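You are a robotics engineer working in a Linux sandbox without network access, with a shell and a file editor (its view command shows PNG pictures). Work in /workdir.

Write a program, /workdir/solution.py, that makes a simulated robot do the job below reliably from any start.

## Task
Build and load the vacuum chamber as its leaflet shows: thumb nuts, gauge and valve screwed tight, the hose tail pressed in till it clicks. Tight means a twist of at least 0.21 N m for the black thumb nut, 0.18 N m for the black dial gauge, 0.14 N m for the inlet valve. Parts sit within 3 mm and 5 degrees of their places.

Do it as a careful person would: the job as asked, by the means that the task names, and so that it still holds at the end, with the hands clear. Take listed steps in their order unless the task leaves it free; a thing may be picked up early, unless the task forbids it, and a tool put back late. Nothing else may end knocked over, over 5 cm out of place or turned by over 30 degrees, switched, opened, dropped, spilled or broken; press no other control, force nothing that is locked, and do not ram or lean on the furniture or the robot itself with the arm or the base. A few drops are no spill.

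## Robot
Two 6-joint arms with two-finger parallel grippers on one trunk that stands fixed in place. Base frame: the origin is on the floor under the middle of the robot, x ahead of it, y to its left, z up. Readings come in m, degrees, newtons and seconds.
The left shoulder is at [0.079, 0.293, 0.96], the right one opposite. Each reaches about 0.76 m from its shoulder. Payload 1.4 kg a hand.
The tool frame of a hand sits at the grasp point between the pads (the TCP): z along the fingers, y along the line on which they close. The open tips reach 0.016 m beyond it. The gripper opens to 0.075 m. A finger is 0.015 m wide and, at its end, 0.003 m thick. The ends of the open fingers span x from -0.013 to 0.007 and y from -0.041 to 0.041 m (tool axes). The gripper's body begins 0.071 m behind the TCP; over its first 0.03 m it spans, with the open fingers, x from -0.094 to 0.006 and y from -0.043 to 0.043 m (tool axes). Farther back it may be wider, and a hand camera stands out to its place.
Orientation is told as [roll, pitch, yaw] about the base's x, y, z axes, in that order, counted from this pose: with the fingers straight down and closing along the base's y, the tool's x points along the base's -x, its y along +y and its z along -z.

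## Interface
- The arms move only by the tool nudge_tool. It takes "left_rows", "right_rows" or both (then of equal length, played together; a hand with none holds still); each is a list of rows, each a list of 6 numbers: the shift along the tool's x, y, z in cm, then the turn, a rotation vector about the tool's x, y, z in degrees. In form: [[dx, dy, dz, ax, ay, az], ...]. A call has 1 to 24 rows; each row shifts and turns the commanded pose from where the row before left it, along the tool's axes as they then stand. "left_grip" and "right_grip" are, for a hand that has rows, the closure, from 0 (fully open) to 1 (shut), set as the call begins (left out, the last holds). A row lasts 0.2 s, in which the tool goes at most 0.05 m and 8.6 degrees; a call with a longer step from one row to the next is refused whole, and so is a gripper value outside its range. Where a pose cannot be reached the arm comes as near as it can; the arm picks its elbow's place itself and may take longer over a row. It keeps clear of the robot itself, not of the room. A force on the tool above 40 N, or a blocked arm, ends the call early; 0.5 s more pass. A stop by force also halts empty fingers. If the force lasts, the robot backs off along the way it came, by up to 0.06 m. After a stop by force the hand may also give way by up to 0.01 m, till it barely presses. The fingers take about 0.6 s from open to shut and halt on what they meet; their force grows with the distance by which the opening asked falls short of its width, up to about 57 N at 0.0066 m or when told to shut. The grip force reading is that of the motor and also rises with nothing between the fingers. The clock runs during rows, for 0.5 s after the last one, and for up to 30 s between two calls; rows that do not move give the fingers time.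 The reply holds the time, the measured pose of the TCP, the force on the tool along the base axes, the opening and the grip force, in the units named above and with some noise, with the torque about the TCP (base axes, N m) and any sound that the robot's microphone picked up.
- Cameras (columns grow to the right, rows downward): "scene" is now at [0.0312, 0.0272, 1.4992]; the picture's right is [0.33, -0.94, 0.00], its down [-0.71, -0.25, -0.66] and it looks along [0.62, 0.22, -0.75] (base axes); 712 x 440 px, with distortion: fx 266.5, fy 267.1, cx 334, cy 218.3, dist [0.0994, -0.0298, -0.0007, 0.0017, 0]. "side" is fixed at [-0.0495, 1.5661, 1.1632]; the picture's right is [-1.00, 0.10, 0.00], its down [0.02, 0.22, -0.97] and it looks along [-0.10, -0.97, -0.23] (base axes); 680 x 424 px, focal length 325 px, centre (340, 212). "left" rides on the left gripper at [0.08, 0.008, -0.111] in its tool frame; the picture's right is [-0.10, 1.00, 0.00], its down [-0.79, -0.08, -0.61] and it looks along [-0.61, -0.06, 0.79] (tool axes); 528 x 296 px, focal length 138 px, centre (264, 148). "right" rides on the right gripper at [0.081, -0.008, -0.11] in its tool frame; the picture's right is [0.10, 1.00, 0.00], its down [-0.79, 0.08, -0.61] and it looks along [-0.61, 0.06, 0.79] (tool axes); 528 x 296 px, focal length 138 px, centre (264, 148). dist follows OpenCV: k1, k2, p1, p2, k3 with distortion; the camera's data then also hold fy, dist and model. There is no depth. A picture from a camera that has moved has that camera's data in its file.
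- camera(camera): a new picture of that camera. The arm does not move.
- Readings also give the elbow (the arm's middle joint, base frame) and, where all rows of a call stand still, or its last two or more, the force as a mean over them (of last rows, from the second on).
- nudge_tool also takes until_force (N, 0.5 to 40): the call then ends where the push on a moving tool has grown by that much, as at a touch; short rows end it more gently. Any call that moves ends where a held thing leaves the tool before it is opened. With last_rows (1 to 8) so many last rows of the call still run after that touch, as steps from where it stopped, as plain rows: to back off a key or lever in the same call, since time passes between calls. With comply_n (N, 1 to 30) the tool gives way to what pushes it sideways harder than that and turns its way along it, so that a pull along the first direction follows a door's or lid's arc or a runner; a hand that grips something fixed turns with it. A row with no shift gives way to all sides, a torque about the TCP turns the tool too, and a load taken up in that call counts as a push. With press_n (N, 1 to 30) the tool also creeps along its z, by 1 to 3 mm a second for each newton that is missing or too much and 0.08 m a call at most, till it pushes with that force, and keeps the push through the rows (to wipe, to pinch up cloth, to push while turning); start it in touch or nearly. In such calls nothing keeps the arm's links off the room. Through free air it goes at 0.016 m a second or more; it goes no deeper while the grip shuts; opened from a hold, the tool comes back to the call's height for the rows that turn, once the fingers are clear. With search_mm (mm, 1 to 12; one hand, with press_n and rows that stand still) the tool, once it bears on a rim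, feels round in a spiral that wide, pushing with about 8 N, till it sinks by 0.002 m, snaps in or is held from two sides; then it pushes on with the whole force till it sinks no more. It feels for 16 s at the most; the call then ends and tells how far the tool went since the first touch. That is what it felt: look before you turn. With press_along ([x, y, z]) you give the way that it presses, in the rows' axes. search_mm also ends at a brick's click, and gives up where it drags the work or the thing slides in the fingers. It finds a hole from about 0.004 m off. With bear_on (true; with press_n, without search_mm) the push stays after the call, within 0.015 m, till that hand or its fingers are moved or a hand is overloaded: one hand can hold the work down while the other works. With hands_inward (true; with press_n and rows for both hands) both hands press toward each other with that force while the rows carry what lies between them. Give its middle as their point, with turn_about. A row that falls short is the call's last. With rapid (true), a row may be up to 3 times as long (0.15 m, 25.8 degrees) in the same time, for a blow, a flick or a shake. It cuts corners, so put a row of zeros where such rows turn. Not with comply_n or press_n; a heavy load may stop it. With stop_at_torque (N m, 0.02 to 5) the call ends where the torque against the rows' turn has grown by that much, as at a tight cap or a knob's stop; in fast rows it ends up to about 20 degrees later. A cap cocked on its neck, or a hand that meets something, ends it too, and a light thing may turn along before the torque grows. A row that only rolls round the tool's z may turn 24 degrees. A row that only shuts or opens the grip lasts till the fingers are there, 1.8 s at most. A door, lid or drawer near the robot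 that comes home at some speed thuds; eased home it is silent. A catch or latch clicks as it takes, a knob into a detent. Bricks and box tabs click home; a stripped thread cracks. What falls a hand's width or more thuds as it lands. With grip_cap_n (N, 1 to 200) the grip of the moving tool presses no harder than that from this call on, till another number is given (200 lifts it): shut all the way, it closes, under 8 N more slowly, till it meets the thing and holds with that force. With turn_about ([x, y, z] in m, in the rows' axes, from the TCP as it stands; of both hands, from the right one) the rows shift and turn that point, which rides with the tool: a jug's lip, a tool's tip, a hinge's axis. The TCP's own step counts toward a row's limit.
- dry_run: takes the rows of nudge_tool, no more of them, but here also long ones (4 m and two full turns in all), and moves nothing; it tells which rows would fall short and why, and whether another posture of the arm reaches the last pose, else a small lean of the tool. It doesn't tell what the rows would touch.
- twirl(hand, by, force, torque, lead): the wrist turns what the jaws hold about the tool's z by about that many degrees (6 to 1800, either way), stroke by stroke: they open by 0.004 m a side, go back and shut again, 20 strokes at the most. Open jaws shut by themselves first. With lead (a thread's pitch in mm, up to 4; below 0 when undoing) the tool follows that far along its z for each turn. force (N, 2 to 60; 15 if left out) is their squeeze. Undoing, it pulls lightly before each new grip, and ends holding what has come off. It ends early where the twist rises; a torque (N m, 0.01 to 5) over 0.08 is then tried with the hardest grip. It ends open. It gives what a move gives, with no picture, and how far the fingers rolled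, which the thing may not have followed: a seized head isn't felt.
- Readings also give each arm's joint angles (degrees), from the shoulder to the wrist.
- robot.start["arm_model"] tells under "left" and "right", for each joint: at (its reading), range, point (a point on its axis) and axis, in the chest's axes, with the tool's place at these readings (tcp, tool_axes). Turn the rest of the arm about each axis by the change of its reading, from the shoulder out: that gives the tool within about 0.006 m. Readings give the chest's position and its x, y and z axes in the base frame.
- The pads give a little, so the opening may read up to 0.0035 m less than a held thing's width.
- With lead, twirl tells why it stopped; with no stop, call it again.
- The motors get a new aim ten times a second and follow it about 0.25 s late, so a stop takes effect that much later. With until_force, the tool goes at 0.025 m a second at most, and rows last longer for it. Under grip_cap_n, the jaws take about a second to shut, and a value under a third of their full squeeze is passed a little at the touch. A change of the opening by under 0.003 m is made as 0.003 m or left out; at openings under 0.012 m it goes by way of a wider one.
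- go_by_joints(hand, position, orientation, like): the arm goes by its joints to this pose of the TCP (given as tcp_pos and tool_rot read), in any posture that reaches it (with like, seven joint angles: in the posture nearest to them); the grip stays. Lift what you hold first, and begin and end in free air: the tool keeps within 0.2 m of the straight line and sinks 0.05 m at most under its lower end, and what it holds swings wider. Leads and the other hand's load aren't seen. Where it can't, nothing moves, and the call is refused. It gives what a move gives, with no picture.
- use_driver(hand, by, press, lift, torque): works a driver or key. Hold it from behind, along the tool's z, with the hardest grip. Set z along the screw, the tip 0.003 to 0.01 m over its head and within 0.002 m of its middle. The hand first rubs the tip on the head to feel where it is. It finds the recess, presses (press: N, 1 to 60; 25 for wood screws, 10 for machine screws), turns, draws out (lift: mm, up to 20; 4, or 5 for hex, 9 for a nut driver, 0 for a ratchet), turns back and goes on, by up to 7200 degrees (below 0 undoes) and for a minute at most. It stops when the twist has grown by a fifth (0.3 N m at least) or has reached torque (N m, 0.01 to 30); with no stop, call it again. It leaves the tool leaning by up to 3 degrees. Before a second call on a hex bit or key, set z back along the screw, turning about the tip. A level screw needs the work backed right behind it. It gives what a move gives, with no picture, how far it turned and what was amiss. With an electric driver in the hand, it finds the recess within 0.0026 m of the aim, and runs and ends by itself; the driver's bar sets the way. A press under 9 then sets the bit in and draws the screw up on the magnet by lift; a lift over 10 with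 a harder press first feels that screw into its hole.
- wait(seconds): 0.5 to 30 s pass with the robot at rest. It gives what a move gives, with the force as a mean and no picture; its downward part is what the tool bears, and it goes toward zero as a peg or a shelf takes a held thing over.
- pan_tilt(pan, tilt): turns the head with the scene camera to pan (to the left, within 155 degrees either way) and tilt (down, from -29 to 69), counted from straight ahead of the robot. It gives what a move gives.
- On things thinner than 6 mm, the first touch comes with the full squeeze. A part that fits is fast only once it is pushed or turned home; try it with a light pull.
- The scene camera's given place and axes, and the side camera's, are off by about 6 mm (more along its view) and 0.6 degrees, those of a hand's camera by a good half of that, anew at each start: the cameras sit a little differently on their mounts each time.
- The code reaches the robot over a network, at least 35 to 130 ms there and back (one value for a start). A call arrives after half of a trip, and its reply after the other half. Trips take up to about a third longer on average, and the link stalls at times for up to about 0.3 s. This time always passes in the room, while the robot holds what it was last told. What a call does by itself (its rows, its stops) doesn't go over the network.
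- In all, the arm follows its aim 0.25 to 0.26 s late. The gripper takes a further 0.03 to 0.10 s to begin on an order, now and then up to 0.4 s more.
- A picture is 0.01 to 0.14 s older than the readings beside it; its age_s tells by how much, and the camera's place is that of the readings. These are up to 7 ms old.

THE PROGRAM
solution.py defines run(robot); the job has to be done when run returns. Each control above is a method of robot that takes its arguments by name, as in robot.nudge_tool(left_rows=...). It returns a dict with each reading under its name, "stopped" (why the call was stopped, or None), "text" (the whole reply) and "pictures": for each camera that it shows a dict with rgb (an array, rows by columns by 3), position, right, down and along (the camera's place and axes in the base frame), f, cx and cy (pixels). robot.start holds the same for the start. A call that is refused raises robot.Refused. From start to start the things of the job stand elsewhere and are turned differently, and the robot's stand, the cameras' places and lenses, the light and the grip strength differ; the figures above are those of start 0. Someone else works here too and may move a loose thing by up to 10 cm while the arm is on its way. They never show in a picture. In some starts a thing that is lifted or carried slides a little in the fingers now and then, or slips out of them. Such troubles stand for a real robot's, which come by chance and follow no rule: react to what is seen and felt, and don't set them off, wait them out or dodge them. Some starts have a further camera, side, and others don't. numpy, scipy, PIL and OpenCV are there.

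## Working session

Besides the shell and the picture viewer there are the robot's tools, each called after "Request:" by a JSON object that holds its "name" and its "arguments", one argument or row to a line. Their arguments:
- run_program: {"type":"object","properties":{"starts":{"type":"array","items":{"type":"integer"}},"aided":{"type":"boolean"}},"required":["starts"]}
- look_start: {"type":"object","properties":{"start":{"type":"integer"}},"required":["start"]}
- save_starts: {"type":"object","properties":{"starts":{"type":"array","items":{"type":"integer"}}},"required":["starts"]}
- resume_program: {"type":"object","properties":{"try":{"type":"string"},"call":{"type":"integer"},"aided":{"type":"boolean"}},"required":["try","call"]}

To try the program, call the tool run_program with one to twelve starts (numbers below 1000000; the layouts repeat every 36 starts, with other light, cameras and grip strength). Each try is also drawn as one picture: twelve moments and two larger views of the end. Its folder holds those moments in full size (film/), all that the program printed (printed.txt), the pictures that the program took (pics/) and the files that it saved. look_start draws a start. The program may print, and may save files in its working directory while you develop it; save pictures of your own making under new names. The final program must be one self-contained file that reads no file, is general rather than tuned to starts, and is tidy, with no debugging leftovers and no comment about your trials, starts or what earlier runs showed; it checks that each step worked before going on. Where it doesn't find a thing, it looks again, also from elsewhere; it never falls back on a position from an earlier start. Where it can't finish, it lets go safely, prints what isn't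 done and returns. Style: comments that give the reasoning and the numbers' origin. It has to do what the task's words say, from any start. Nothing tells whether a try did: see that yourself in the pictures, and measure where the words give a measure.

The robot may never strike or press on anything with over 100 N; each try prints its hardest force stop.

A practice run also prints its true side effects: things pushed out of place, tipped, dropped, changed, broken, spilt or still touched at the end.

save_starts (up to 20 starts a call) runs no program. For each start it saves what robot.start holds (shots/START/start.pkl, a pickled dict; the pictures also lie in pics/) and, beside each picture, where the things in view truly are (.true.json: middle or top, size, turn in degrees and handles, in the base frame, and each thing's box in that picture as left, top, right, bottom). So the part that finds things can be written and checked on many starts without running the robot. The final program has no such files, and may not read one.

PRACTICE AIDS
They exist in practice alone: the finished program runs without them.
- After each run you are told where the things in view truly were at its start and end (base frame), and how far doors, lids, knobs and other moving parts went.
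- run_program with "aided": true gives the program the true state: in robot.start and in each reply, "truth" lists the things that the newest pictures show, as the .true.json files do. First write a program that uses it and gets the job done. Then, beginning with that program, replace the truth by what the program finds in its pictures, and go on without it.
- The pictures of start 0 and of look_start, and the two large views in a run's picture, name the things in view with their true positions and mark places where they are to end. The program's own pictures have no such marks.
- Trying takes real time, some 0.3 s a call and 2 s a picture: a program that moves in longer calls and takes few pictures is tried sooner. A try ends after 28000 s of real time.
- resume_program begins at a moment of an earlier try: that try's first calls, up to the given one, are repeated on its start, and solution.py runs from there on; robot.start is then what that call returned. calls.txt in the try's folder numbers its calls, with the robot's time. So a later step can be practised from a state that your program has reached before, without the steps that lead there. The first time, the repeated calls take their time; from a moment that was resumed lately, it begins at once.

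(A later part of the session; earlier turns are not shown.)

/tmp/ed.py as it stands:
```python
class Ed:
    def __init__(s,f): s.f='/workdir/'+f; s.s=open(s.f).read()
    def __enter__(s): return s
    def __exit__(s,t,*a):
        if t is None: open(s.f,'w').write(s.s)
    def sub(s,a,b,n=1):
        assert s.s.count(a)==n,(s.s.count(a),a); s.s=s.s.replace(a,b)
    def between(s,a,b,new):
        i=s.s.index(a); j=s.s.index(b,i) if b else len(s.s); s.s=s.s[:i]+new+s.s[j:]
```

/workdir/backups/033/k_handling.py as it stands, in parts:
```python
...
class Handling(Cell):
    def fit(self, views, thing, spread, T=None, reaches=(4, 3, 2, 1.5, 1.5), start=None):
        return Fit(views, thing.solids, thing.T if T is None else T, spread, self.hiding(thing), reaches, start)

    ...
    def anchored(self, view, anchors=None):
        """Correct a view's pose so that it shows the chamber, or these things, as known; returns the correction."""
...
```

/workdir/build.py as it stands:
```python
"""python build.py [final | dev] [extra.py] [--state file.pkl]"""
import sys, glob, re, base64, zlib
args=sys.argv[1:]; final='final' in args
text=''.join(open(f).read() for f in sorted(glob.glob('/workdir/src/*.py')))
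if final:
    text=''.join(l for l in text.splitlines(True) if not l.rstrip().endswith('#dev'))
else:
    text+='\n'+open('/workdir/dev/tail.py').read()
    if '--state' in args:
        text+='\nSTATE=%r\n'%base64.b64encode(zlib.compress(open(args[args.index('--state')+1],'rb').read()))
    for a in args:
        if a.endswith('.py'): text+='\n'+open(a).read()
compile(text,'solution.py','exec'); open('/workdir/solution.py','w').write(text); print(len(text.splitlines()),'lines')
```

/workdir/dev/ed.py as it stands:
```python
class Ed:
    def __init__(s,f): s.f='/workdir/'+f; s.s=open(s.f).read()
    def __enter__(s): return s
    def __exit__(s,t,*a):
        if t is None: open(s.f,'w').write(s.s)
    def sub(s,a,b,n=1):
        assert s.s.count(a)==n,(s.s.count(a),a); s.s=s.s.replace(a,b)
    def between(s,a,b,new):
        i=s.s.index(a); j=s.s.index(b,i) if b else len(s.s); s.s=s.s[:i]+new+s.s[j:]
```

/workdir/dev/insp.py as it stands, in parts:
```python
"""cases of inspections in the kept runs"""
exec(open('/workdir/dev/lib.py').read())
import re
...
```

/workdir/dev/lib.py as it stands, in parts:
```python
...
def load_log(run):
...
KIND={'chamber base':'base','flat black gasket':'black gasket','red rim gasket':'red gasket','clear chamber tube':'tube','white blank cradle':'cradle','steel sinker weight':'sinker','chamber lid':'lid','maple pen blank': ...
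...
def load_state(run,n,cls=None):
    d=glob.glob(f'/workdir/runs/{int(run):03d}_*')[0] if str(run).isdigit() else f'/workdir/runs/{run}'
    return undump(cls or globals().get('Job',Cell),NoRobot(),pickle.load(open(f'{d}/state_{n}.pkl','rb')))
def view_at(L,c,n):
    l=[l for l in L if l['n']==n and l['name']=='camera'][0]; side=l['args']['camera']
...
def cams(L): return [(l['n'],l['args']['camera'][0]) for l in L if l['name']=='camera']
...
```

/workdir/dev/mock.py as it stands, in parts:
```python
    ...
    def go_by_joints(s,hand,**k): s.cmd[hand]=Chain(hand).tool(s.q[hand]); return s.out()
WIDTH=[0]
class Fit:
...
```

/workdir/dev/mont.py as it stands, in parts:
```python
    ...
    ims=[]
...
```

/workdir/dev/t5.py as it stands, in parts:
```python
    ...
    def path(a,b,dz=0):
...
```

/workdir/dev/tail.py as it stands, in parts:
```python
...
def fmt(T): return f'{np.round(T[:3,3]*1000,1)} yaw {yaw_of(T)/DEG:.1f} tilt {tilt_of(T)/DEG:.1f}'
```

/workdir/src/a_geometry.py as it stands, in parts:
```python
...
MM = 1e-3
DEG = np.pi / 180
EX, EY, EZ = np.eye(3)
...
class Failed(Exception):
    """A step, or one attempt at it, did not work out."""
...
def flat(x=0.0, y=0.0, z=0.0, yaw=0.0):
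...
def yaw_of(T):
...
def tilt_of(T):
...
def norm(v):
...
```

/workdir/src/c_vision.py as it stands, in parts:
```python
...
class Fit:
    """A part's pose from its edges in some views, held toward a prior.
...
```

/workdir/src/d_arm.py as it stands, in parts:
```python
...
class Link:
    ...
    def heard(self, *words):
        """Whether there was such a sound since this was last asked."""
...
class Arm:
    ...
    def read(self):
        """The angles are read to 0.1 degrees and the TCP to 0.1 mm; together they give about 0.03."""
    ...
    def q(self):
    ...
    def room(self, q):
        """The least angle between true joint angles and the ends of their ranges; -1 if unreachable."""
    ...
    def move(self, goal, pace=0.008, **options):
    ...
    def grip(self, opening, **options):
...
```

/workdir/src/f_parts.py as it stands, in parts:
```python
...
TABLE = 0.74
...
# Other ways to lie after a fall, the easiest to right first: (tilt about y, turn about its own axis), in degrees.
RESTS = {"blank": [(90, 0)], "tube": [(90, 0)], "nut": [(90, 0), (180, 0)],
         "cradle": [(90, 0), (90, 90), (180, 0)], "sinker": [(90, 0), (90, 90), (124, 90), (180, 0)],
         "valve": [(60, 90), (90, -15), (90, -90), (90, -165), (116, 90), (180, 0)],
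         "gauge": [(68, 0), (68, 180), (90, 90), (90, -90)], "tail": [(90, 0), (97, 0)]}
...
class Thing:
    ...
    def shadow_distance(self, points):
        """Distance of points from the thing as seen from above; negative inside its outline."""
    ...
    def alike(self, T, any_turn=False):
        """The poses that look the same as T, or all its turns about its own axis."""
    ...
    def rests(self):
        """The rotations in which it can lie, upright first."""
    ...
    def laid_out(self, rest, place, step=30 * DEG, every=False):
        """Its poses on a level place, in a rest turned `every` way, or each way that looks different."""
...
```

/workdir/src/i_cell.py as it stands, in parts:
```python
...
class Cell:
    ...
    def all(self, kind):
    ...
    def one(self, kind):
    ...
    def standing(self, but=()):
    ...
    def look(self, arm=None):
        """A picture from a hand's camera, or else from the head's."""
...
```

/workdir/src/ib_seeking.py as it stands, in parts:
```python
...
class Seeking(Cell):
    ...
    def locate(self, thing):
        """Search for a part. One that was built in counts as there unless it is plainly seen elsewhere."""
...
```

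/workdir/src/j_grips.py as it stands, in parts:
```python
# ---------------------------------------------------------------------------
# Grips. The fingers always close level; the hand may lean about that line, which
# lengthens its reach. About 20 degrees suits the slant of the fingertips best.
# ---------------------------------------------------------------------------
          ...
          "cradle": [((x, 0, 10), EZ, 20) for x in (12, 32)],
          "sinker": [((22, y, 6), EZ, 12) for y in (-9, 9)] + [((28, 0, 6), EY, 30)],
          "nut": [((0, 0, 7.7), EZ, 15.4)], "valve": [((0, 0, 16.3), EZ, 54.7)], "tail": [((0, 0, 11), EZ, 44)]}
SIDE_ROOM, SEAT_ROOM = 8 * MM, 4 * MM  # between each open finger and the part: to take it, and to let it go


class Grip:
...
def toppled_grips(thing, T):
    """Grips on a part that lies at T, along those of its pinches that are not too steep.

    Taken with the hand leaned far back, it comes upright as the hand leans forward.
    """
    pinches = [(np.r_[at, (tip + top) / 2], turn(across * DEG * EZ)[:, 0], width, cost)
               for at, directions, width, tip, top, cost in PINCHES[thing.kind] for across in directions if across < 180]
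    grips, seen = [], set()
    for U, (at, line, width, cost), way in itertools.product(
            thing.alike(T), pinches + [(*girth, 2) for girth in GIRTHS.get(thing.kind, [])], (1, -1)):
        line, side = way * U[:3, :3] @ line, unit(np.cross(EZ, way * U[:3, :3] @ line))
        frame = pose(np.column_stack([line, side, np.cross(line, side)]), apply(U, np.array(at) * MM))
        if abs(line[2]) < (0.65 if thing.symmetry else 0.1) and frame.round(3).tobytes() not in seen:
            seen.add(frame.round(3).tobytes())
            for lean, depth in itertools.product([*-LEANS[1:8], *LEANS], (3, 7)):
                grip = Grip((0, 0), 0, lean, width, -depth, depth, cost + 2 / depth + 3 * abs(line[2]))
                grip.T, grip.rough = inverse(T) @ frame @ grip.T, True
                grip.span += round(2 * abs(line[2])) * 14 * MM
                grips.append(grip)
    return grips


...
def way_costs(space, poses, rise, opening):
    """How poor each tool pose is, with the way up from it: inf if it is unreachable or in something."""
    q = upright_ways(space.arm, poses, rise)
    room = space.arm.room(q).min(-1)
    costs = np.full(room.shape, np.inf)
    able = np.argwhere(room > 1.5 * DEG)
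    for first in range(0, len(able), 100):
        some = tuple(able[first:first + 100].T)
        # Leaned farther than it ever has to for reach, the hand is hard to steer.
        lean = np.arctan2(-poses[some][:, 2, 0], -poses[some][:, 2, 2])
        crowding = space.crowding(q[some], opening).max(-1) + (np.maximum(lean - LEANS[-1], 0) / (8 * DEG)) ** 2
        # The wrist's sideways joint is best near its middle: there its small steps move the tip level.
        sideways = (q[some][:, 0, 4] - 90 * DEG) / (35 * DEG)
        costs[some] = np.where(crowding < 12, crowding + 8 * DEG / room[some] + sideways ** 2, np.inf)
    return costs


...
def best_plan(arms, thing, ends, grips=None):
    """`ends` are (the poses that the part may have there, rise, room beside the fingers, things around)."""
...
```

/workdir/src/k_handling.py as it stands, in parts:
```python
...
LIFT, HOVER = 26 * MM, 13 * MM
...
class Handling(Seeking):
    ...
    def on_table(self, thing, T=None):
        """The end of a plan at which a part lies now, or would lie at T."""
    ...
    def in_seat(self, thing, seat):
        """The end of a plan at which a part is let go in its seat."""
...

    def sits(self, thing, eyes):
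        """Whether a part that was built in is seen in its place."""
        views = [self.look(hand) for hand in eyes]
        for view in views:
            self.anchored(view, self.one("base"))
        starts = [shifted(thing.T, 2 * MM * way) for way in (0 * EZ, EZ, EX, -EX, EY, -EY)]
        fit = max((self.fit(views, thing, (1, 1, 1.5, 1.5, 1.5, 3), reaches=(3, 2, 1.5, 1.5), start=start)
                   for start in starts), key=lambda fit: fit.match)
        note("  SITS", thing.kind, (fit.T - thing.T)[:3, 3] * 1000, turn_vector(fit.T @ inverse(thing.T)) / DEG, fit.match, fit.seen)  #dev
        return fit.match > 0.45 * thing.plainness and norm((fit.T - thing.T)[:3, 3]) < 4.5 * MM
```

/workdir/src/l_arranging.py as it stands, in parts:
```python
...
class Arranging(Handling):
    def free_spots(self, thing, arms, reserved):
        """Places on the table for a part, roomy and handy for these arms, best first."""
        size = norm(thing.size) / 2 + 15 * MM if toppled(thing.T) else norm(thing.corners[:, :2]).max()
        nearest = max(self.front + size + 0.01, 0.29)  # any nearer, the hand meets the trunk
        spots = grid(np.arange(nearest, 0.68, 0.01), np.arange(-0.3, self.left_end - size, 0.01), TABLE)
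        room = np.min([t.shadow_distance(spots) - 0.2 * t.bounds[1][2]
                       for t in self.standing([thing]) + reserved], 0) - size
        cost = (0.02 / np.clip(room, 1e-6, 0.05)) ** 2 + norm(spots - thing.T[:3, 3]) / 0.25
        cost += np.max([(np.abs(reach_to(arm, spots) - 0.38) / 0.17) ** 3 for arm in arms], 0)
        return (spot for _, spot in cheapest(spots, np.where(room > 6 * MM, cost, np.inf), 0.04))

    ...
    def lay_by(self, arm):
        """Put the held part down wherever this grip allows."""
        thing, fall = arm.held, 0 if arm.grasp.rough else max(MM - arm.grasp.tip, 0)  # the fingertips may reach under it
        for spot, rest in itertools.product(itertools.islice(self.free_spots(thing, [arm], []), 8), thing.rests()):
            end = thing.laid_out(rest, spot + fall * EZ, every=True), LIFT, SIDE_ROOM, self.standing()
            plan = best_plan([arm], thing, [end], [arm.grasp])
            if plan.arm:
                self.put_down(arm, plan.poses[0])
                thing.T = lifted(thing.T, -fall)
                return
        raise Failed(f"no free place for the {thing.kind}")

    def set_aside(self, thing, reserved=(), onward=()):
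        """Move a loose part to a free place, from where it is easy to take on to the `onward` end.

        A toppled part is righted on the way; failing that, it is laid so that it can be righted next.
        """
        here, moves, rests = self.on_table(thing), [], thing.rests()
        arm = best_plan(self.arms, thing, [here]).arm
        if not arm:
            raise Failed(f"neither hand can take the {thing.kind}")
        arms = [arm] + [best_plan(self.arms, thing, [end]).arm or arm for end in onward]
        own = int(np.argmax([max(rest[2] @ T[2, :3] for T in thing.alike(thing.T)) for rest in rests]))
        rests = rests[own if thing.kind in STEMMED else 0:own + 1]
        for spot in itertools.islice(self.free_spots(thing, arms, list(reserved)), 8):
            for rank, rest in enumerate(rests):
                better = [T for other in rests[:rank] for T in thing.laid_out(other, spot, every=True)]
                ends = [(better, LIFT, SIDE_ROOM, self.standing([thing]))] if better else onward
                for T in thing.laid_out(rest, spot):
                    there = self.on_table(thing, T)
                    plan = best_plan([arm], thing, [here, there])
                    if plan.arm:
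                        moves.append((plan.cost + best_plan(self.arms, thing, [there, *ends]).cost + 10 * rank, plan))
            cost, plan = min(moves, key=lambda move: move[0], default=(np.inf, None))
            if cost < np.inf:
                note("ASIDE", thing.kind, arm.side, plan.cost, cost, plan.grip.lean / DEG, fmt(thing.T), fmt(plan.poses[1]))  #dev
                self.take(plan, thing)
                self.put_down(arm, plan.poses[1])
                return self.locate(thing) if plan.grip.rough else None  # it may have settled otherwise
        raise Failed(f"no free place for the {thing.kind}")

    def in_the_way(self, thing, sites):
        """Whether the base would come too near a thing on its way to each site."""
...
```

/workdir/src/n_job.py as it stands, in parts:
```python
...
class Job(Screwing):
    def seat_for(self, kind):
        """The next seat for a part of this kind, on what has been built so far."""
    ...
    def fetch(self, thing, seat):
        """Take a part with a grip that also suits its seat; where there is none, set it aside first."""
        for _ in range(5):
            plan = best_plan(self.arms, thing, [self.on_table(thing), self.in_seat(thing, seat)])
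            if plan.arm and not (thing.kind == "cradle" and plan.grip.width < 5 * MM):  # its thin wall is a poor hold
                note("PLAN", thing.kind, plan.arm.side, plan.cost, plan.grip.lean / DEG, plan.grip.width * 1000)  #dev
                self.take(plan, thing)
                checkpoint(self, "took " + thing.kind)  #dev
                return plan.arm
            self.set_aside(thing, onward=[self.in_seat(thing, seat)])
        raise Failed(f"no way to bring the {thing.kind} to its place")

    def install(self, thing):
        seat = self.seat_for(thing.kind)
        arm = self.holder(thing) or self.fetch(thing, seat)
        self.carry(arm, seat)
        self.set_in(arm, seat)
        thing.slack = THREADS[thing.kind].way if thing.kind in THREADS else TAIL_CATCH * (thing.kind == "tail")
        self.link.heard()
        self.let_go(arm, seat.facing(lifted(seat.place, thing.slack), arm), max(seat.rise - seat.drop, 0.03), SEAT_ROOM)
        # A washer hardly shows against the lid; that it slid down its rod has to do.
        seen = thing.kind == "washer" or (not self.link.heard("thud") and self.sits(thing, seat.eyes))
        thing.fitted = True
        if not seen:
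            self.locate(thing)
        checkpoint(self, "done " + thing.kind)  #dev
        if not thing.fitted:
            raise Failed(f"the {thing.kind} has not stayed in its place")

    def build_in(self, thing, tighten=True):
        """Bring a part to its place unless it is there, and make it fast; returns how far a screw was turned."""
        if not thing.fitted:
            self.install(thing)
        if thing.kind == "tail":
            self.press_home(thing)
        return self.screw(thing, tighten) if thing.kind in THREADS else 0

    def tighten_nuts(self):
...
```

```bash
cd /workdir && cat > /tmp/e8.py <<'EOF'
exec(open('dev/ed.py').read())
with Ed('src/j_grips.py') as e:
    e.sub('+ [((28, 0, 6), EY, 30)],','+ [((28, 0, 6), EY, 30), ((0, 0, 23), EX, 13)],')
with Ed('src/f_parts.py') as e:
    e.sub('''RESTS = {"blank": [(90, 0)], "tube": [(90, 0)], "nut": [(90, 0), (180, 0)],
         "cradle": [(90, 0), (90, 90), (180, 0)], "sinker": [(90, 0), (90, 90), (124, 90), (180, 0)],
''','''# From a tilt of 28 degrees a part drops upright by itself, unless something props it.
RESTS = {"blank": [(90, 0)], "tube": [(90, 0)], "nut": [(28, 0), (90, 0), (180, 0)],
         "cradle": [(28, 0), (28, 90), (90, 0), (90, 90), (180, 0)],
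         "sinker": [(28, 0), (28, 90), (90, 0), (90, 90), (124, 90), (180, 0)],
''')
with Ed('src/l_arranging.py') as e:
    e.between('''            for rank, rest in enumerate(rests):''','''        raise Failed(f"no free place for the {thing.kind}")

    def in_the_way''','''            for rank, rest in enumerate(rests):
                better = [U for other in rests[:rank] for T in thing.laid_out(other, spot, every=True)
                          for U in (thing.alike(T) if thing.symmetry else [T])]
                ends = [(better, LIFT, SIDE_ROOM, self.standing([thing]))] if better else onward
                for T in thing.laid_out(rest, spot):
                    poses, *there = self.on_table(thing, T)
                    plan = best_plan(self.arms, thing, [here, (thing.alike(T) if thing.symmetry else poses, *there)])
                    if plan.arm:
                        then = best_plan(self.arms, thing, [(poses, *there), *ends])
                        moves.append((plan.cost + then.cost + (tilt_of(T) / (25 * DEG)) ** 2, plan))
            cost, plan = min(moves, key=lambda move: move[0], default=(np.inf, None))
            if cost < np.inf:
                note("ASIDE", thing.kind, plan.arm.side, plan.cost, cost, plan.grip.lean / DEG, fmt(thing.T), fmt(plan.poses[1]))  #dev
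                self.take(plan, thing)
                self.put_down(plan.arm, plan.poses[1])
                return self.locate(thing) if plan.grip.rough else None  # it may have settled otherwise
''')
EOF
python /tmp/e8.py; python build.py dev/t11.py; cat > dev/right.py <<'EOF'
"""righting plans: python dev/right.py KIND RUN STATE"""
exec(open('/workdir/dev/lib.py').read())
import time
kind=sys.argv[1]; c=load_state(sys.argv[2],int(sys.argv[3]))
for a in c.arms: a.held=None
t=[t for t in c.all(kind) if not t.fitted][0]; t.on_tray=False
def take(s,plan,t): s.plan=plan
def put_down(s,arm,T): t.T=T if tilt_of(T)>40*DEG else flat(*T[:2,3],TABLE,yaw_of(T))
Job.take,Job.put_down,Job.locate=take,put_down,lambda s,t:None
def note(*a): pass
rnd=np.random.default_rng(int(sys.argv[4]) if len(sys.argv)>4 else 0)
for r in t.rests():
  for k in range(3*(r[2,2]<.7)):
    while True:
        place=np.r_[rnd.uniform([.3,-.15],[.62,.42]),TABLE]
        if min(o.shadow_distance(place) for o in c.standing([t]))>t.size.max()/2+.01: break
    T=flat(*place,rnd.uniform(0,7))@t.laid_out(r,0*EX)[0]; T=t.alike(T)[rnd.integers(len(t.alike(T)))*bool(t.symmetry)]
    t.T=T; out=[f'{np.round(place[:2]*1000)} {tilt_of(T)/DEG:.0f} xz{abs(t.T[2,0]):.0f}']; t0=time.time(); seat=c.seat_for(kind)
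    try:
        for k in range(5):
            p=best_plan(c.arms,t,[c.on_table(t),c.in_seat(t,seat)])
            if p.arm: out.append(f'seat {p.arm.side[0]} w{p.grip.width*1000:.0f} l{p.grip.lean/DEG:.0f} c{p.cost:.0f}'); break
            c.set_aside(t,onward=[c.in_seat(t,seat)]); p=c.plan; out.append(f'({p.arm.side[0]} w{p.grip.width*1000:.0f} l{p.grip.lean/DEG:.0f} c{p.cost:.0f}) {tilt_of(p.poses[1])/DEG:.0f} xz{abs(t.T[2,0]):.0f}')
    except Failed as f: out.append(str(f))
    print(kind,' > '.join(out),round(time.time()-t0),'s',flush=True)
EOF
grep "CHECKPOINT done" runs/038_start2/notes.txt | cut -c1-40 | tr '\n' ';'; export OMP_NUM_THREADS=1 OPENBLAS_NUM_THREADS=1; (timeout 560 python dev/right.py sinker 038_start4 310 > /tmp/o1.txt 2>&1 & timeout 560 python dev/right.py cradle 038_start2 $(grep "CHECKPOINT done black" runs/038_start2/notes.txt | cut -c1-4) > /tmp/o2.txt 2>&1; wait); echo; cat /tmp/o1.txt /tmp/o2.txt
```

```text
3154 lines
 138 CHECKPOINT done black gasket wall 3; 240 CHECKPOINT done cradle wall 538 clo; 281 CHECKPOINT done blank wall 618 cloc; 374 CHECKPOINT done blank wall 771 cloc; 416 CHECKPOINT done blank wall 843 cloc; 454 CHECKPOINT done sinker wall 907 clo; 489 CHECKPOINT done tube wall 976 clock; 528 CHECKPOINT done red gasket wall 105; 625 CHECKPOINT done lid wall 1236 clock; 661 CHECKPOINT done washer wall 1355 cl; 689 CHECKPOINT done nut wall 1423 clock; 723 CHECKPOINT done ring wall 1511 cloc; 761 CHECKPOINT done ring wall 1592 cloc; 785 CHECKPOINT done valve wall 1648 clo; 816 CHECKPOINT done gauge wall 1718 clo; 849 CHECKPOINT done tail wall 1789 cloc;
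sinker [533. -50.] 90 xz1 > (l w30 l36 c2) 90 xz1 > seat r w13 l-30 c12 20 s
sinker [343. 261.] 90 xz1 > seat l w30 l30 c7 0 s
sinker [585. -21.] 90 xz1 > seat r w13 l52 c7 0 s
sinker [555. -19.] 90 xz0 > (l w12 l42 c5) 90 xz0 > (r w12 l30 c4) 90 xz0 > (r w12 l24 c3) 90 xz0 > (r w12 l24 c3) 90 xz0 > (r w12 l24 c3) 90 xz0 83 s
sinker [396. 233.] 90 xz0 > seat l w13 l-30 c8 1 s
sinker [501. 378.] 90 xz0 > (l w13 l47 c7) 28 xz0 > seat r w30 l36 c2 25 s
sinker [551.  86.] 124 xz0 > (r w12 l47 c8) 90 xz1 > seat l w30 l47 c6 34 s
sinker [606. -65.] 124 xz0 > neither hand can take the sinker 0 s
sinker [313. 267.] 124 xz0 > (r w12 l30 c6) 90 xz0 > (r w12 l24 c3) 90 xz0 > (r w12 l24 c3) 90 xz0 > (r w12 l24 c3) 90 xz0 > (r w12 l24 c3) 90 xz0 121 s
cradle [ 313. -141.] 90 xz1 > (l w30 l47 c5) 90 xz1 > (l w20 l42 c5) 90 xz1 > (l w20 l36 c4) 90 xz1 > (l w20 l36 c4) 90 xz1 > (l w20 l36 c4) 90 xz1 52 s
cradle [309. -79.] 90 xz1 > (l w30 l47 c4) 90 xz1 > (l w20 l42 c5) 90 xz1 > (l w20 l36 c4) 90 xz1 > (l w20 l36 c4) 90 xz1 > (l w20 l36 c4) 90 xz1 47 s
cradle [508. 242.] 90 xz1 > (l w30 l42 c3) 90 xz1 > (l w20 l47 c5) 90 xz1 > (l w20 l36 c4) 90 xz1 > (l w20 l36 c4) 90 xz1 > (l w20 l36 c4) 90 xz1 41 s
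cradle [566. 299.] 90 xz0 > (l w20 l47 c5) 90 xz1 > (l w20 l36 c5) 90 xz1 > (l w20 l36 c4) 90 xz1 > (l w20 l36 c4) 90 xz1 > (l w20 l36 c4) 90 xz1 52 s
cradle [ 374. -120.] 90 xz0 > (l w20 l42 c6) 90 xz0 > (l w20 l42 c4) 90 xz0 > (l w20 l30 c3) 90 xz0 > (l w20 l30 c3) 90 xz0 > (l w20 l30 c3) 90 xz0 43 s
cradle [329. 181.] 90 xz0 > (l w20 l-30 c7) 90 xz1 > (l w20 l47 c4) 90 xz1 > (l w20 l47 c4) 90 xz1 > (l w20 l47 c4) 90 xz1 > (l w20 l47 c4) 90 xz1 78 s
cradle [601.  58.] 180 xz0 > no free place for the cradle 34 s
cradle [605. 135.] 180 xz0 > (l w30 l24 c5) 180 xz0 > (l w30 l47 c5) 90 xz1 > (l w30 l-6 c4) 28 xz0 > seat l w30 l30 c2 88 s
cradle [604. 112.] 180 xz0 > (l w30 l52 c8) 90 xz1 > (l w30 l-6 c4) 28 xz0 > seat l w30 l30 c2 75 s
```

```bash
cd /workdir && cat > /tmp/e9.py <<'EOF'
exec(open('dev/ed.py').read())
with Ed('src/j_grips.py') as e:
    e.sub('''    able = np.argwhere(room > 1.5 * DEG)''','''    able = np.argwhere((room > 1.5 * DEG) & (np.abs(poses[..., 2, 1]) < STEEPEST_PINCH))''')
    e.sub('(0.65 if thing.symmetry else 0.1)','(STEEPEST_PINCH if thing.symmetry else 0.1)')
    e.sub('''to take it, and to let it go
''','''to take it, and to let it go
STEEPEST_PINCH = 0.65  # sine of its line's slope; any steeper, one finger is under the part
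''')
    e.sub('The fingers always close level; the hand may lean about that line, which\n# lengthens','The fingers close level on an upright part; the hand may lean about that line,\n# which lengthens')
with Ed('src/l_arranging.py') as e:
    e.sub('''            for rank, rest in enumerate(rests):
''','''            for rank, rest in enumerate(rests):
                unfinished = (tilt_of(rest) / (25 * DEG)) ** 2
                if any(cost < unfinished + 3 for cost, _ in moves):
                    continue
''')
    e.sub('''moves.append((plan.cost + then.cost + (tilt_of(T) / (25 * DEG)) ** 2, plan))''',
          '''moves.append((plan.cost + then.cost + unfinished * self.random.uniform(1, 1.2), plan))''')
EOF
python /tmp/e9.py; python build.py dev/t11.py; export OMP_NUM_THREADS=1 OPENBLAS_NUM_THREADS=1; (timeout 560 python dev/right.py sinker 038_start4 310 > /tmp/o1.txt 2>&1 & (timeout 300 python dev/right.py cradle 038_start2 138;  timeout 250 python dev/right.py nut 038_start2 661) > /tmp/o2.txt 2>&1; wait); echo; cat /tmp/o1.txt /tmp/o2.txt
```

```text
3158 lines

sinker [533. -50.] 90 xz1 > (r w30 l30 c2) 90 xz1 > (l w13 l-18 c8) 28 xz0 > seat r w13 l24 c2 24 s
sinker [343. 261.] 90 xz1 > seat l w30 l30 c7 0 s
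sinker [585. -21.] 90 xz1 > seat r w13 l52 c7 0 s
sinker [555. -19.] 90 xz0 > (l w12 l30 c4) 90 xz0 > (l w12 l42 c4) 90 xz0 > (r w12 l30 c4) 90 xz0 > (r w12 l24 c3) 90 xz0 > seat r w13 l-18 c16 42 s
sinker [396. 233.] 90 xz0 > seat l w13 l-30 c8 0 s
sinker [501. 378.] 90 xz0 > (l w13 l47 c7) 28 xz0 > seat r w30 l36 c2 10 s
sinker [551.  86.] 124 xz0 > (r w12 l47 c8) 90 xz1 > seat l w30 l47 c6 18 s
sinker [606. -65.] 124 xz0 > neither hand can take the sinker 0 s
sinker [313. 267.] 124 xz0 > (r w12 l24 c7) 90 xz0 > seat r w13 l-18 c16 29 s
sinker [543. 142.] 180 xz0 > no free place for the sinker 313 s
sinker [477. 312.] 180 xz0 > (l w30 l47 c4) 180 xz0 > (l w30 l36 c2) 180 xz0 > (l w30 l36 c2) 180 xz0 > (l w30 l36 c2) 180 xz0 > (l w30 l36 c2) 180 xz0 109 s
cradle [ 313. -141.] 90 xz1 > (r w30 l0 c10) 28 xz0 > seat l w30 l30 c2 39 s
cradle [309. -79.] 90 xz1 > (l w30 l-6 c4) 28 xz0 > seat l w30 l30 c2 39 s
cradle [508. 242.] 90 xz1 > (l w30 l36 c2) 28 xz0 > seat l w30 l30 c3 30 s
cradle [566. 299.] 90 xz0 > (l w20 l47 c5) 90 xz1 > (l w30 l42 c2) 28 xz0 > seat l w30 l30 c3 39 s
nut [ 313. -141.] 90 xz1 > seat r w30 l-30 c5 0 s
nut [494. 266.] 90 xz1 > seat l w30 l42 c4 0 s
nut [599. 315.] 90 xz1 > (l w30 l18 c1) 90 xz1 > seat l w30 l6 c10 3 s
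nut [311. 266.] 180 xz0 > no free place for the nut 142 s
```

```bash
cd /workdir && cat > /tmp/c6.py <<'EOF'
exec(open('/workdir/dev/lib.py').read())
import time
for kind,run,n,place,own in (('sinker','038_start4',310,(.477,.312),6),('nut','038_start2',661,(.311,.266),3)):
    c=load_state(run,n); t=[t for t in c.all(kind) if not t.fitted][0]; R=t.rests(); t.T=t.laid_out(R[own],np.r_[place,TABLE])[0]
    here=c.on_table(t); spot=next(c.free_spots(t,c.arms[:1],[])); print(kind,spot)
    for rank,rest in enumerate(R):
        better=[U for other in R[:rank] for T in t.laid_out(other,spot,every=True) for U in (t.alike(T) if t.symmetry else [T])]
        out=[]; t0=time.time()
        for T in t.laid_out(rest,spot):
            poses,*there=c.on_table(t,T)
            p=best_plan(c.arms,t,[here,(t.alike(T) if t.symmetry else poses,*there)])
            p2=best_plan(c.arms,t,[here,(t.alike(T) if t.symmetry else poses,LIFT,SIDE_ROOM,c.standing([t]))])
            th=best_plan(c.arms,t,[(poses,*there),(better,LIFT,SIDE_ROOM,c.standing([t]))]).cost if better and p2.arm else 0
            out.append(f'{p.cost:.0f}/{p2.cost:.0f}/{th:.0f}'.replace('inf','-'))
        print(rank,round(tilt_of(rest)/DEG),' '.join(out),round(time.time()-t0),'s',flush=True)
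EOF
timeout 550 python /tmp/c6.py
```

```text
sinker [0.61 0.03 0.74]
0 0 -/-/0 -/-/0 -/-/0 -/-/0 -/-/0 -/-/0 8 s
1 28 -/-/0 -/-/0 -/-/0 -/-/0 -/-/0 -/-/0 -/-/0 -/-/0 -/-/0 -/-/0 -/-/0 -/-/0 15 s
2 28 -/-/0 -/-/0 -/-/0 -/-/0 -/-/0 -/-/0 -/-/0 -/-/0 -/-/0 -/-/0 -/-/0 -/-/0 15 s
3 90 -/-/0 7/7/- -/-/0 -/-/0 -/-/0 -/-/0 -/-/0 -/-/0 -/-/0 -/-/0 -/-/0 -/-/0 15 s
4 90 -/-/0 -/-/0 -/-/0 -/-/0 -/-/0 -/-/0 -/-/0 -/-/0 -/-/0 -/-/0 -/-/0 -/-/0 15 s
5 124 -/-/0 -/-/0 -/-/0 -/-/0 -/-/0 -/-/0 -/-/0 -/-/0 -/-/0 -/-/0 -/-/0 -/-/0 15 s
6 180 2/2/8 7/7/8 -/-/0 -/-/0 2/2/7 3/3/10 7 s
nut [0.41 0.35 0.74]
0 0 -/-/0 1 s
1 28 -/-/0 -/-/0 -/-/0 -/-/0 -/-/0 -/-/0 -/-/0 -/-/0 -/-/0 -/-/0 -/-/0 -/-/0 16 s
2 90 -/-/0 -/-/0 -/-/0 -/-/0 -/-/0 -/-/0 -/-/0 -/-/0 -/-/0 -/-/0 -/-/0 -/-/0 16 s
3 180 2/2/- 2 s
```

```bash
cd /workdir && cat > /tmp/e10.py <<'EOF'
exec(open('dev/ed.py').read())
with Ed('src/f_parts.py') as e:
    e.between('# From a tilt of 28 degrees','         "valve": [(60, 90)','''# At 28, 105 and 150 degrees it stays only if propped; let go so, it drops into the rest listed before.
RESTS = {"blank": [(90, 0)], "tube": [(90, 0)], "nut": [(28, 0), (90, 0), (105, 0), (180, 0)],
         "cradle": [(28, 0), (28, 90), (90, 0), (105, 0), (90, 90), (180, 0)],
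         "sinker": [(28, 0), (28, 90), (90, 0), (90, 90), (124, 90), (150, 90), (180, 0)],
''')
with Ed('src/l_arranging.py') as e:
    e.sub('''                        then = best_plan(self.arms, thing, [(poses, *there), *ends])
                        moves.append((plan.cost + then.cost + unfinished''','''                        then = best_plan(self.arms, thing, [(poses, *there), *ends]).cost
                        then = then if rest is rests[-1] else min(then, 12)  # a better rest is a gain in any case
                        moves.append((plan.cost + then + unfinished''')
    e.sub('norm(thing.size) / 2 + 15 * MM if toppled','norm(thing.size) / 2 + 5 * MM if toppled')
EOF
python /tmp/e10.py; python build.py dev/t11.py; export OMP_NUM_THREADS=1 OPENBLAS_NUM_THREADS=1; (timeout 560 python dev/right.py sinker 038_start4 310 > /tmp/o1.txt 2>&1 & (timeout 250 python dev/right.py nut 038_start2 661; timeout 300 python dev/right.py blank 038_start2 240 ) > /tmp/o2.txt 2>&1; wait); echo; cat /tmp/o1.txt /tmp/o2.txt
```

```text
3159 lines

sinker [533. -50.] 90 xz1 > (r w30 l24 c1) 90 xz1 > (l w13 l-18 c7) 28 xz0 > seat r w13 l24 c2 32 s
sinker [343. 261.] 90 xz1 > seat l w30 l30 c7 0 s
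sinker [585. -21.] 90 xz1 > seat r w13 l52 c7 0 s
sinker [555. -19.] 90 xz0 > (l w12 l30 c4) 90 xz0 > seat l w13 l-36 c9 14 s
sinker [396. 233.] 90 xz0 > seat l w13 l-30 c8 0 s
sinker [501. 378.] 90 xz0 > (l w13 l47 c4) 28 xz0 > seat l w30 l12 c1 37 s
sinker [551.  86.] 124 xz0 > (r w12 l24 c5) 90 xz0 > seat r w13 l-24 c12 22 s
sinker [606. -65.] 124 xz0 > neither hand can take the sinker 0 s
sinker [313. 267.] 124 xz0 > (r w12 l18 c5) 90 xz0 > seat l w13 l-36 c9 37 s
sinker [543. 142.] 150 xz0 > (l w30 l42 c10) 90 xz1 > seat r w13 l-36 c8 59 s
sinker [477. 312.] 150 xz0 > (l w30 l36 c10) 90 xz1 > seat r w13 l52 c7 23 s
sinker [500. 397.] 150 xz0 > neither hand can take the sinker 1 s
sinker [314. 319.] 180 xz0 > (l w30 l6 c2) 150 xz0 > (l w30 l36 c10) 90 xz1 > seat r w13 l52 c7 83 s
sinker [325. 222.] 180 xz0 > (l w30 l47 c6) 90 xz1 > seat r w13 l52 c7 44 s
sinker [525. 388.] 180 xz0 > (l w30 l52 c10) 90 xz1 > seat r w13 l52 c7 27 s
nut [ 313. -141.] 90 xz1 > seat r w30 l-30 c5 0 s
nut [494. 266.] 90 xz1 > seat l w30 l42 c4 0 s
nut [599. 315.] 90 xz1 > (l w30 l18 c1) 90 xz1 > seat l w30 l6 c10 2 s
nut [311. 266.] 105 xz1 > seat l w30 l24 c9 0 s
nut [576. 159.] 105 xz1 > neither hand can take the nut 0 s
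nut [309. -79.] 105 xz1 > seat r w30 l47 c7 0 s
nut [507. 201.] 180 xz0 > (l w30 l52 c5) 105 xz1 > (l w30 l6 c1) 90 xz1 > seat l w30 l-18 c13 42 s
nut [614. 241.] 180 xz0 > (l w30 l24 c2) 180 xz0 > (l w30 l-24 c6) 105 xz1 > seat l w30 l-30 c15 87 s
nut [343. 261.] 180 xz0 > (l w30 l42 c6) 105 xz1 > seat l w30 l18 c13 28 s
blank [ 313. -141.] 90 xz1 > (r w20 l-18 c12) 0 xz0 > seat l w20 l30 c1 1 s
blank [309. -79.] 90 xz0 > seat r w20 l-36 c14 0 s
blank [508. 242.] 90 xz0 > (l w20 l47 c4) 0 xz0 > seat l w20 l36 c1 1 s
```

```bash
cd /workdir && cat > /tmp/e11.py <<'EOF'
exec(open('dev/ed.py').read())
with Ed('src/n_job.py') as e:
    e.sub('''        for _ in range(5):
            plan = best_plan(self.arms, thing, [self.on_table(thing), self.in_seat(thing, seat)])
            if plan.arm and not (thing.kind == "cradle" and plan.grip.width < 5 * MM):  # its thin wall is a poor hold
''','''        for moves in range(6):
            plan = best_plan(self.arms, thing, [self.on_table(thing), self.in_seat(thing, seat)])
            # The cradle's thin wall is a poor hold, and a toppled part that stands well is better righted first.
            poor = plan.arm and thing.kind in ("cradle", "sinker", "nut") and (plan.grip.rough or plan.grip.width < 5 * MM)
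            if plan.arm and (not poor or moves > 3):
''')
EOF
python /tmp/e11.py; python build.py dev/t11.py; cat > /tmp/c7.py <<'EOF'
exec(open('/workdir/dev/lib.py').read())
import re
for d in sorted(glob.glob('/workdir/runs/'+sys.argv[1])):
    run=os.path.basename(d); L=load_log(run); out=[]
    for m in re.finditer(r'(?m)^ *(\d+) CHECKPOINT (done|took) (black gasket|cradle|blank|sinker)',open(d+'/notes.txt').read()):
        n=int(m[1]); c=load_state(run,n); t=c.one('tube'); o=[]
        for k,cam in [x for x in cams(L) if n-1<=x[0]<=n]:
            v=view_at(L,c,k); others=[(s.solids,s.T) for s in c.things if s is not t and s.solids]
            f=Fit([v],t.solids,t.T,(5,5,3,.3,.3,.1),others,(3,2,1.5))
            if f.seen>.6: o.append(f'{cam}{f.match*100:.0f}@{norm(v.T[:3,3]-t.T[:3,3])*100:.0f}')
        out.append(','.join(o) or '-')
    print(run,' '.join(out),flush=True)
EOF
(python /tmp/c7.py '037*' > /tmp/o1.txt 2>&1 & python /tmp/c7.py '038*' > /tmp/o2.txt 2>&1; wait); cat /tmp/o1.txt /tmp/o2.txt
```

```text
3161 lines
037_start0 l82@35 l74@40,r66@58 - - r57@63 r29@44 r55@67 r58@46 r68@71 r62@48 l65@28 l63@31 -
037_start1 l90@38 r51@48 - - - r54@44 - r62@46 - - l76@31 l37@27 l73@38,r55@51
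037_start10 l67@39 - - l58@43,r52@47 r40@67 - r46@70 l71@30 r42@75 r57@53 - l71@33 l65@46,r46@57
037_start15 l75@36 r57@56 - - r47@68 - r54@73 r44@53 r53@76 r51@55 l61@37 r36@56
037_start17 l20@76 r35@54 - l13@50 r28@56 l46@59 r22@58 l29@58 r21@60 l29@58 l20@48 l11@52,r42@51
037_start7 l74@36 l69@40,r54@59 - r54@51 r55@69 l52@28 r44@73 r54@52 r51@77 r47@53,l66@50 - r45@54
037_start8 l75@41 l71@39,r52@55 l51@22 r56@49 r54@60
038_start11 l81@30 l80@43,r49@46 l76@31 - - l55@23 - r46@46,l61@23 - - r70@37 -
038_start12 l89@35 l69@36,r61@50 - r49@46 - l9@24 - - - r6@48 l13@27 -
038_start14 l48@29 l48@46 - - r59@54 l87@35 l65@37 - l62@41,r49@40 - - - - l63@23 l49@40
038_start16 l86@43 l74@34,r65@49 l84@25 - - r61@64 -
038_start2 l62@30 r52@55 l61@24 l50@43 r53@62 l66@25 r41@66 l67@25 r35@70 l52@32 - l47@46
038_start4 l78@40 l78@34 l71@26 - r54@62 - - r65@45 - r54@48 l58@32
038_start9 l60@34 r59@62 - r53@53 - r45@50 r71@73 - - - - r41@55
```

```bash
cd /workdir && cat > /tmp/e12.py <<'EOF'
exec(open('dev/ed.py').read())
with Ed('src/j_grips.py') as e:
    e.sub('''        sideways = (q[some][:, 0, 4] - 90 * DEG) / (35 * DEG)
        costs[some] = np.where(crowding < 12, crowding + 8 * DEG / room[some] + sideways ** 2, np.inf)''',
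'''        sideways = (q[some][:, 0, 4] - 90 * DEG) / (35 * DEG)
        stretched = np.maximum(52 * DEG - q[some][:, 0, 2], 0) / (14 * DEG)  # a nearly straight elbow creeps
        costs[some] = np.where(crowding < 12, crowding + 8 * DEG / room[some] + sideways ** 2 + stretched ** 2, np.inf)''')
with Ed('src/k_handling.py') as e:
    e.sub('''    def sits(self, thing, eyes):
        """Whether a part that was built in is seen in its place."""
        views = [self.look(hand) for hand in eyes]
        for view in views:
            self.anchored(view, self.one("base"))
''','''    def sits(self, thing, views):
        """Whether a part that was built in is seen in its place."""
        for view in views:
            with contextlib.suppress(Missing):
                self.anchored(view, self.one("base"))
''')
with Ed('src/n_job.py') as e:
    e.sub('''        # A washer hardly shows against the lid; that it slid down its rod has to do.
        seen = thing.kind == "washer" or (not self.link.heard("thud") and self.sits(thing, seat.eyes))
''','''        views = [self.look(hand) for hand in seat.eyes]
        # A washer hardly shows against the lid; that it slid down its rod has to do.
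        seen = thing.kind == "washer" or (not self.link.heard("thud") and self.sits(thing, views))
''')
    e.sub('''has not stayed in its place")
''','''has not stayed in its place")
        self.mind_tube(views)

    def mind_tube(self, views):
        """The tube stands as high as the hands travel, so it is sought at once if it is seen to be gone."""
        tube = self.one("tube")
        fits = (self.fit([view], tube, (5, 5, 3, 0.3, 0.3, 0.1), reaches=(3, 2, 1.5)) for view in views)
        if not tube.fitted and max((fit.match for fit in fits if fit.seen > 0.6), default=1) < 0.16:
            self.locate(tube)
''')
EOF
python /tmp/e12.py; python build.py dev/t11.py; cat dev/t11.py; python dev/mock.py 6 dev/t11.py 2>&1 | tail -8 | cut -c1-200
```

```text
3171 lines
_run=run; _recover=Job.recover; MISHAPS=[0]
def _rec(self,*a,**k):
    MISHAPS[0]+=1
    if MISHAPS[0]>6 or self.link.readings.get('clock',0)>1900: self.finish(); raise RuntimeError('dev limit')
    return _recover(self,*a,**k)
Job.recover=_rec
ORDER[:]=["black gasket","cradle"]+["blank"]*3+["sinker","tube","red gasket","lid","washer","nut","ring","ring","valve","gauge","tail"]
Job.screw=lambda *a,**k:0
Job.press_home=lambda *a,**k:0
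def _t(robot):
    _run(robot); LOG.append(dict(name='camera',n=CALLS[0]+1,args=dict(camera='scene'),reply=_slim(robot.camera(camera='scene')),wall=time.time()-T0))
run=guarded(_t)
  File "/workdir/src/n_job.py", line 52, in persist
    self.recover(thing, mishap, attempt)
    ~~~~~~~~~~~~^^^^^^^^^^^^^^^^^^^^^^^^
  File "<string>", line 4, in _rec
RuntimeError: dev limit

772 wall 48.44 cpu 55.94
calls 772 sim s 1178
```

```bash
cd /workdir && python dev/mock.py 6 dev/t11.py -v > /tmp/mock.txt 2>&1; grep -n "FAILED" /tmp/mock.txt | cut -c1-200; grep -m1 -B22 FAILED /tmp/mock.txt | cut -c1-170
```

```text
316:403 FAILED the tube does not go into its seat
446:517 FAILED the tube does not go into its seat
587:649 FAILED the tube does not go into its seat
646:719 FAILED the lid meets something on its way down
650:725 FAILED the lid meets something on its way down
665:749 FAILED the lid meets something on its way down
669:755 FAILED the lid meets something on its way down
383       sank -3.36 2.27 0.67
384       sank -2.27 -0.40 0.67
386     anchor left [0. 0. 0.] [0. 0. 0.] 0.90 0.90
386     anchor right [0. 0. 0.] [0. 0. 0.] 0.90 0.90
386     held [0. 0. 0.] [ 0. -0.  0.] 0.90 0.90 0.90 5.20
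386     miss [0.23 0.  ] -0.00 askew 0.75 above 4.60
387     under 0.94 at [-2.47 -0.4   0.  ] [-2.84 -0.22]
388       sank 5.44 5.98 0.67
390     anchor left [0. 0. 0.] [0. 0. 0.] 0.90 0.90
390     anchor right [0. 0. 0.] [0. 0. 0.] 0.90 0.90
390     held [-0.  0. -0.] [-0.  0. -0.] 0.90 0.90 0.90 5.20
390     miss [2.72 2.29] -0.01 askew 0.75 above 10.48
394       sank -5.26 4.26 0.67
395       sank -4.26 3.49 0.67
396       sank -3.49 2.18 0.67
397       sank -2.18 -0.39 0.67
399     anchor left [0. 0. 0.] [0. 0. 0.] 0.90 0.90
399     anchor right [0. 0. 0.] [0. 0. 0.] 0.90 0.90
399     held [-0.  0.  0.] [-0. -0.  0.] 0.90 0.90 0.90 5.20
399     miss [-0.44  0.12] 0.00 askew 0.36 above 4.61
400     under 0.77 at [ 0.67  1.79 -0.  ] [0.37 1.93]
401       sank 5.27 6.01 0.67
403 FAILED the tube does not go into its seat
```

```bash
cd /workdir && sed -i 's/^WIDTH=\[0\]/WIDTH=[0]; WEIGHTS.clear()/' dev/mock.py && python dev/mock.py 6 dev/t11.py 2>&1 | tail -4 | cut -c1-200; mkdir -p backups/039 && cp src/*.py backups/039/; df -h /workdir | tail -1
```

```text
4 DRAG left 12.82 47.00 [-135.    3.    0.] [34.54 29.64 29.8 ]
The chamber is built and loaded.
598 wall 48.87 cpu 55.02
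calls 598 sim s 984
/dev/vda        252G  3.2G   79G   4% /
```

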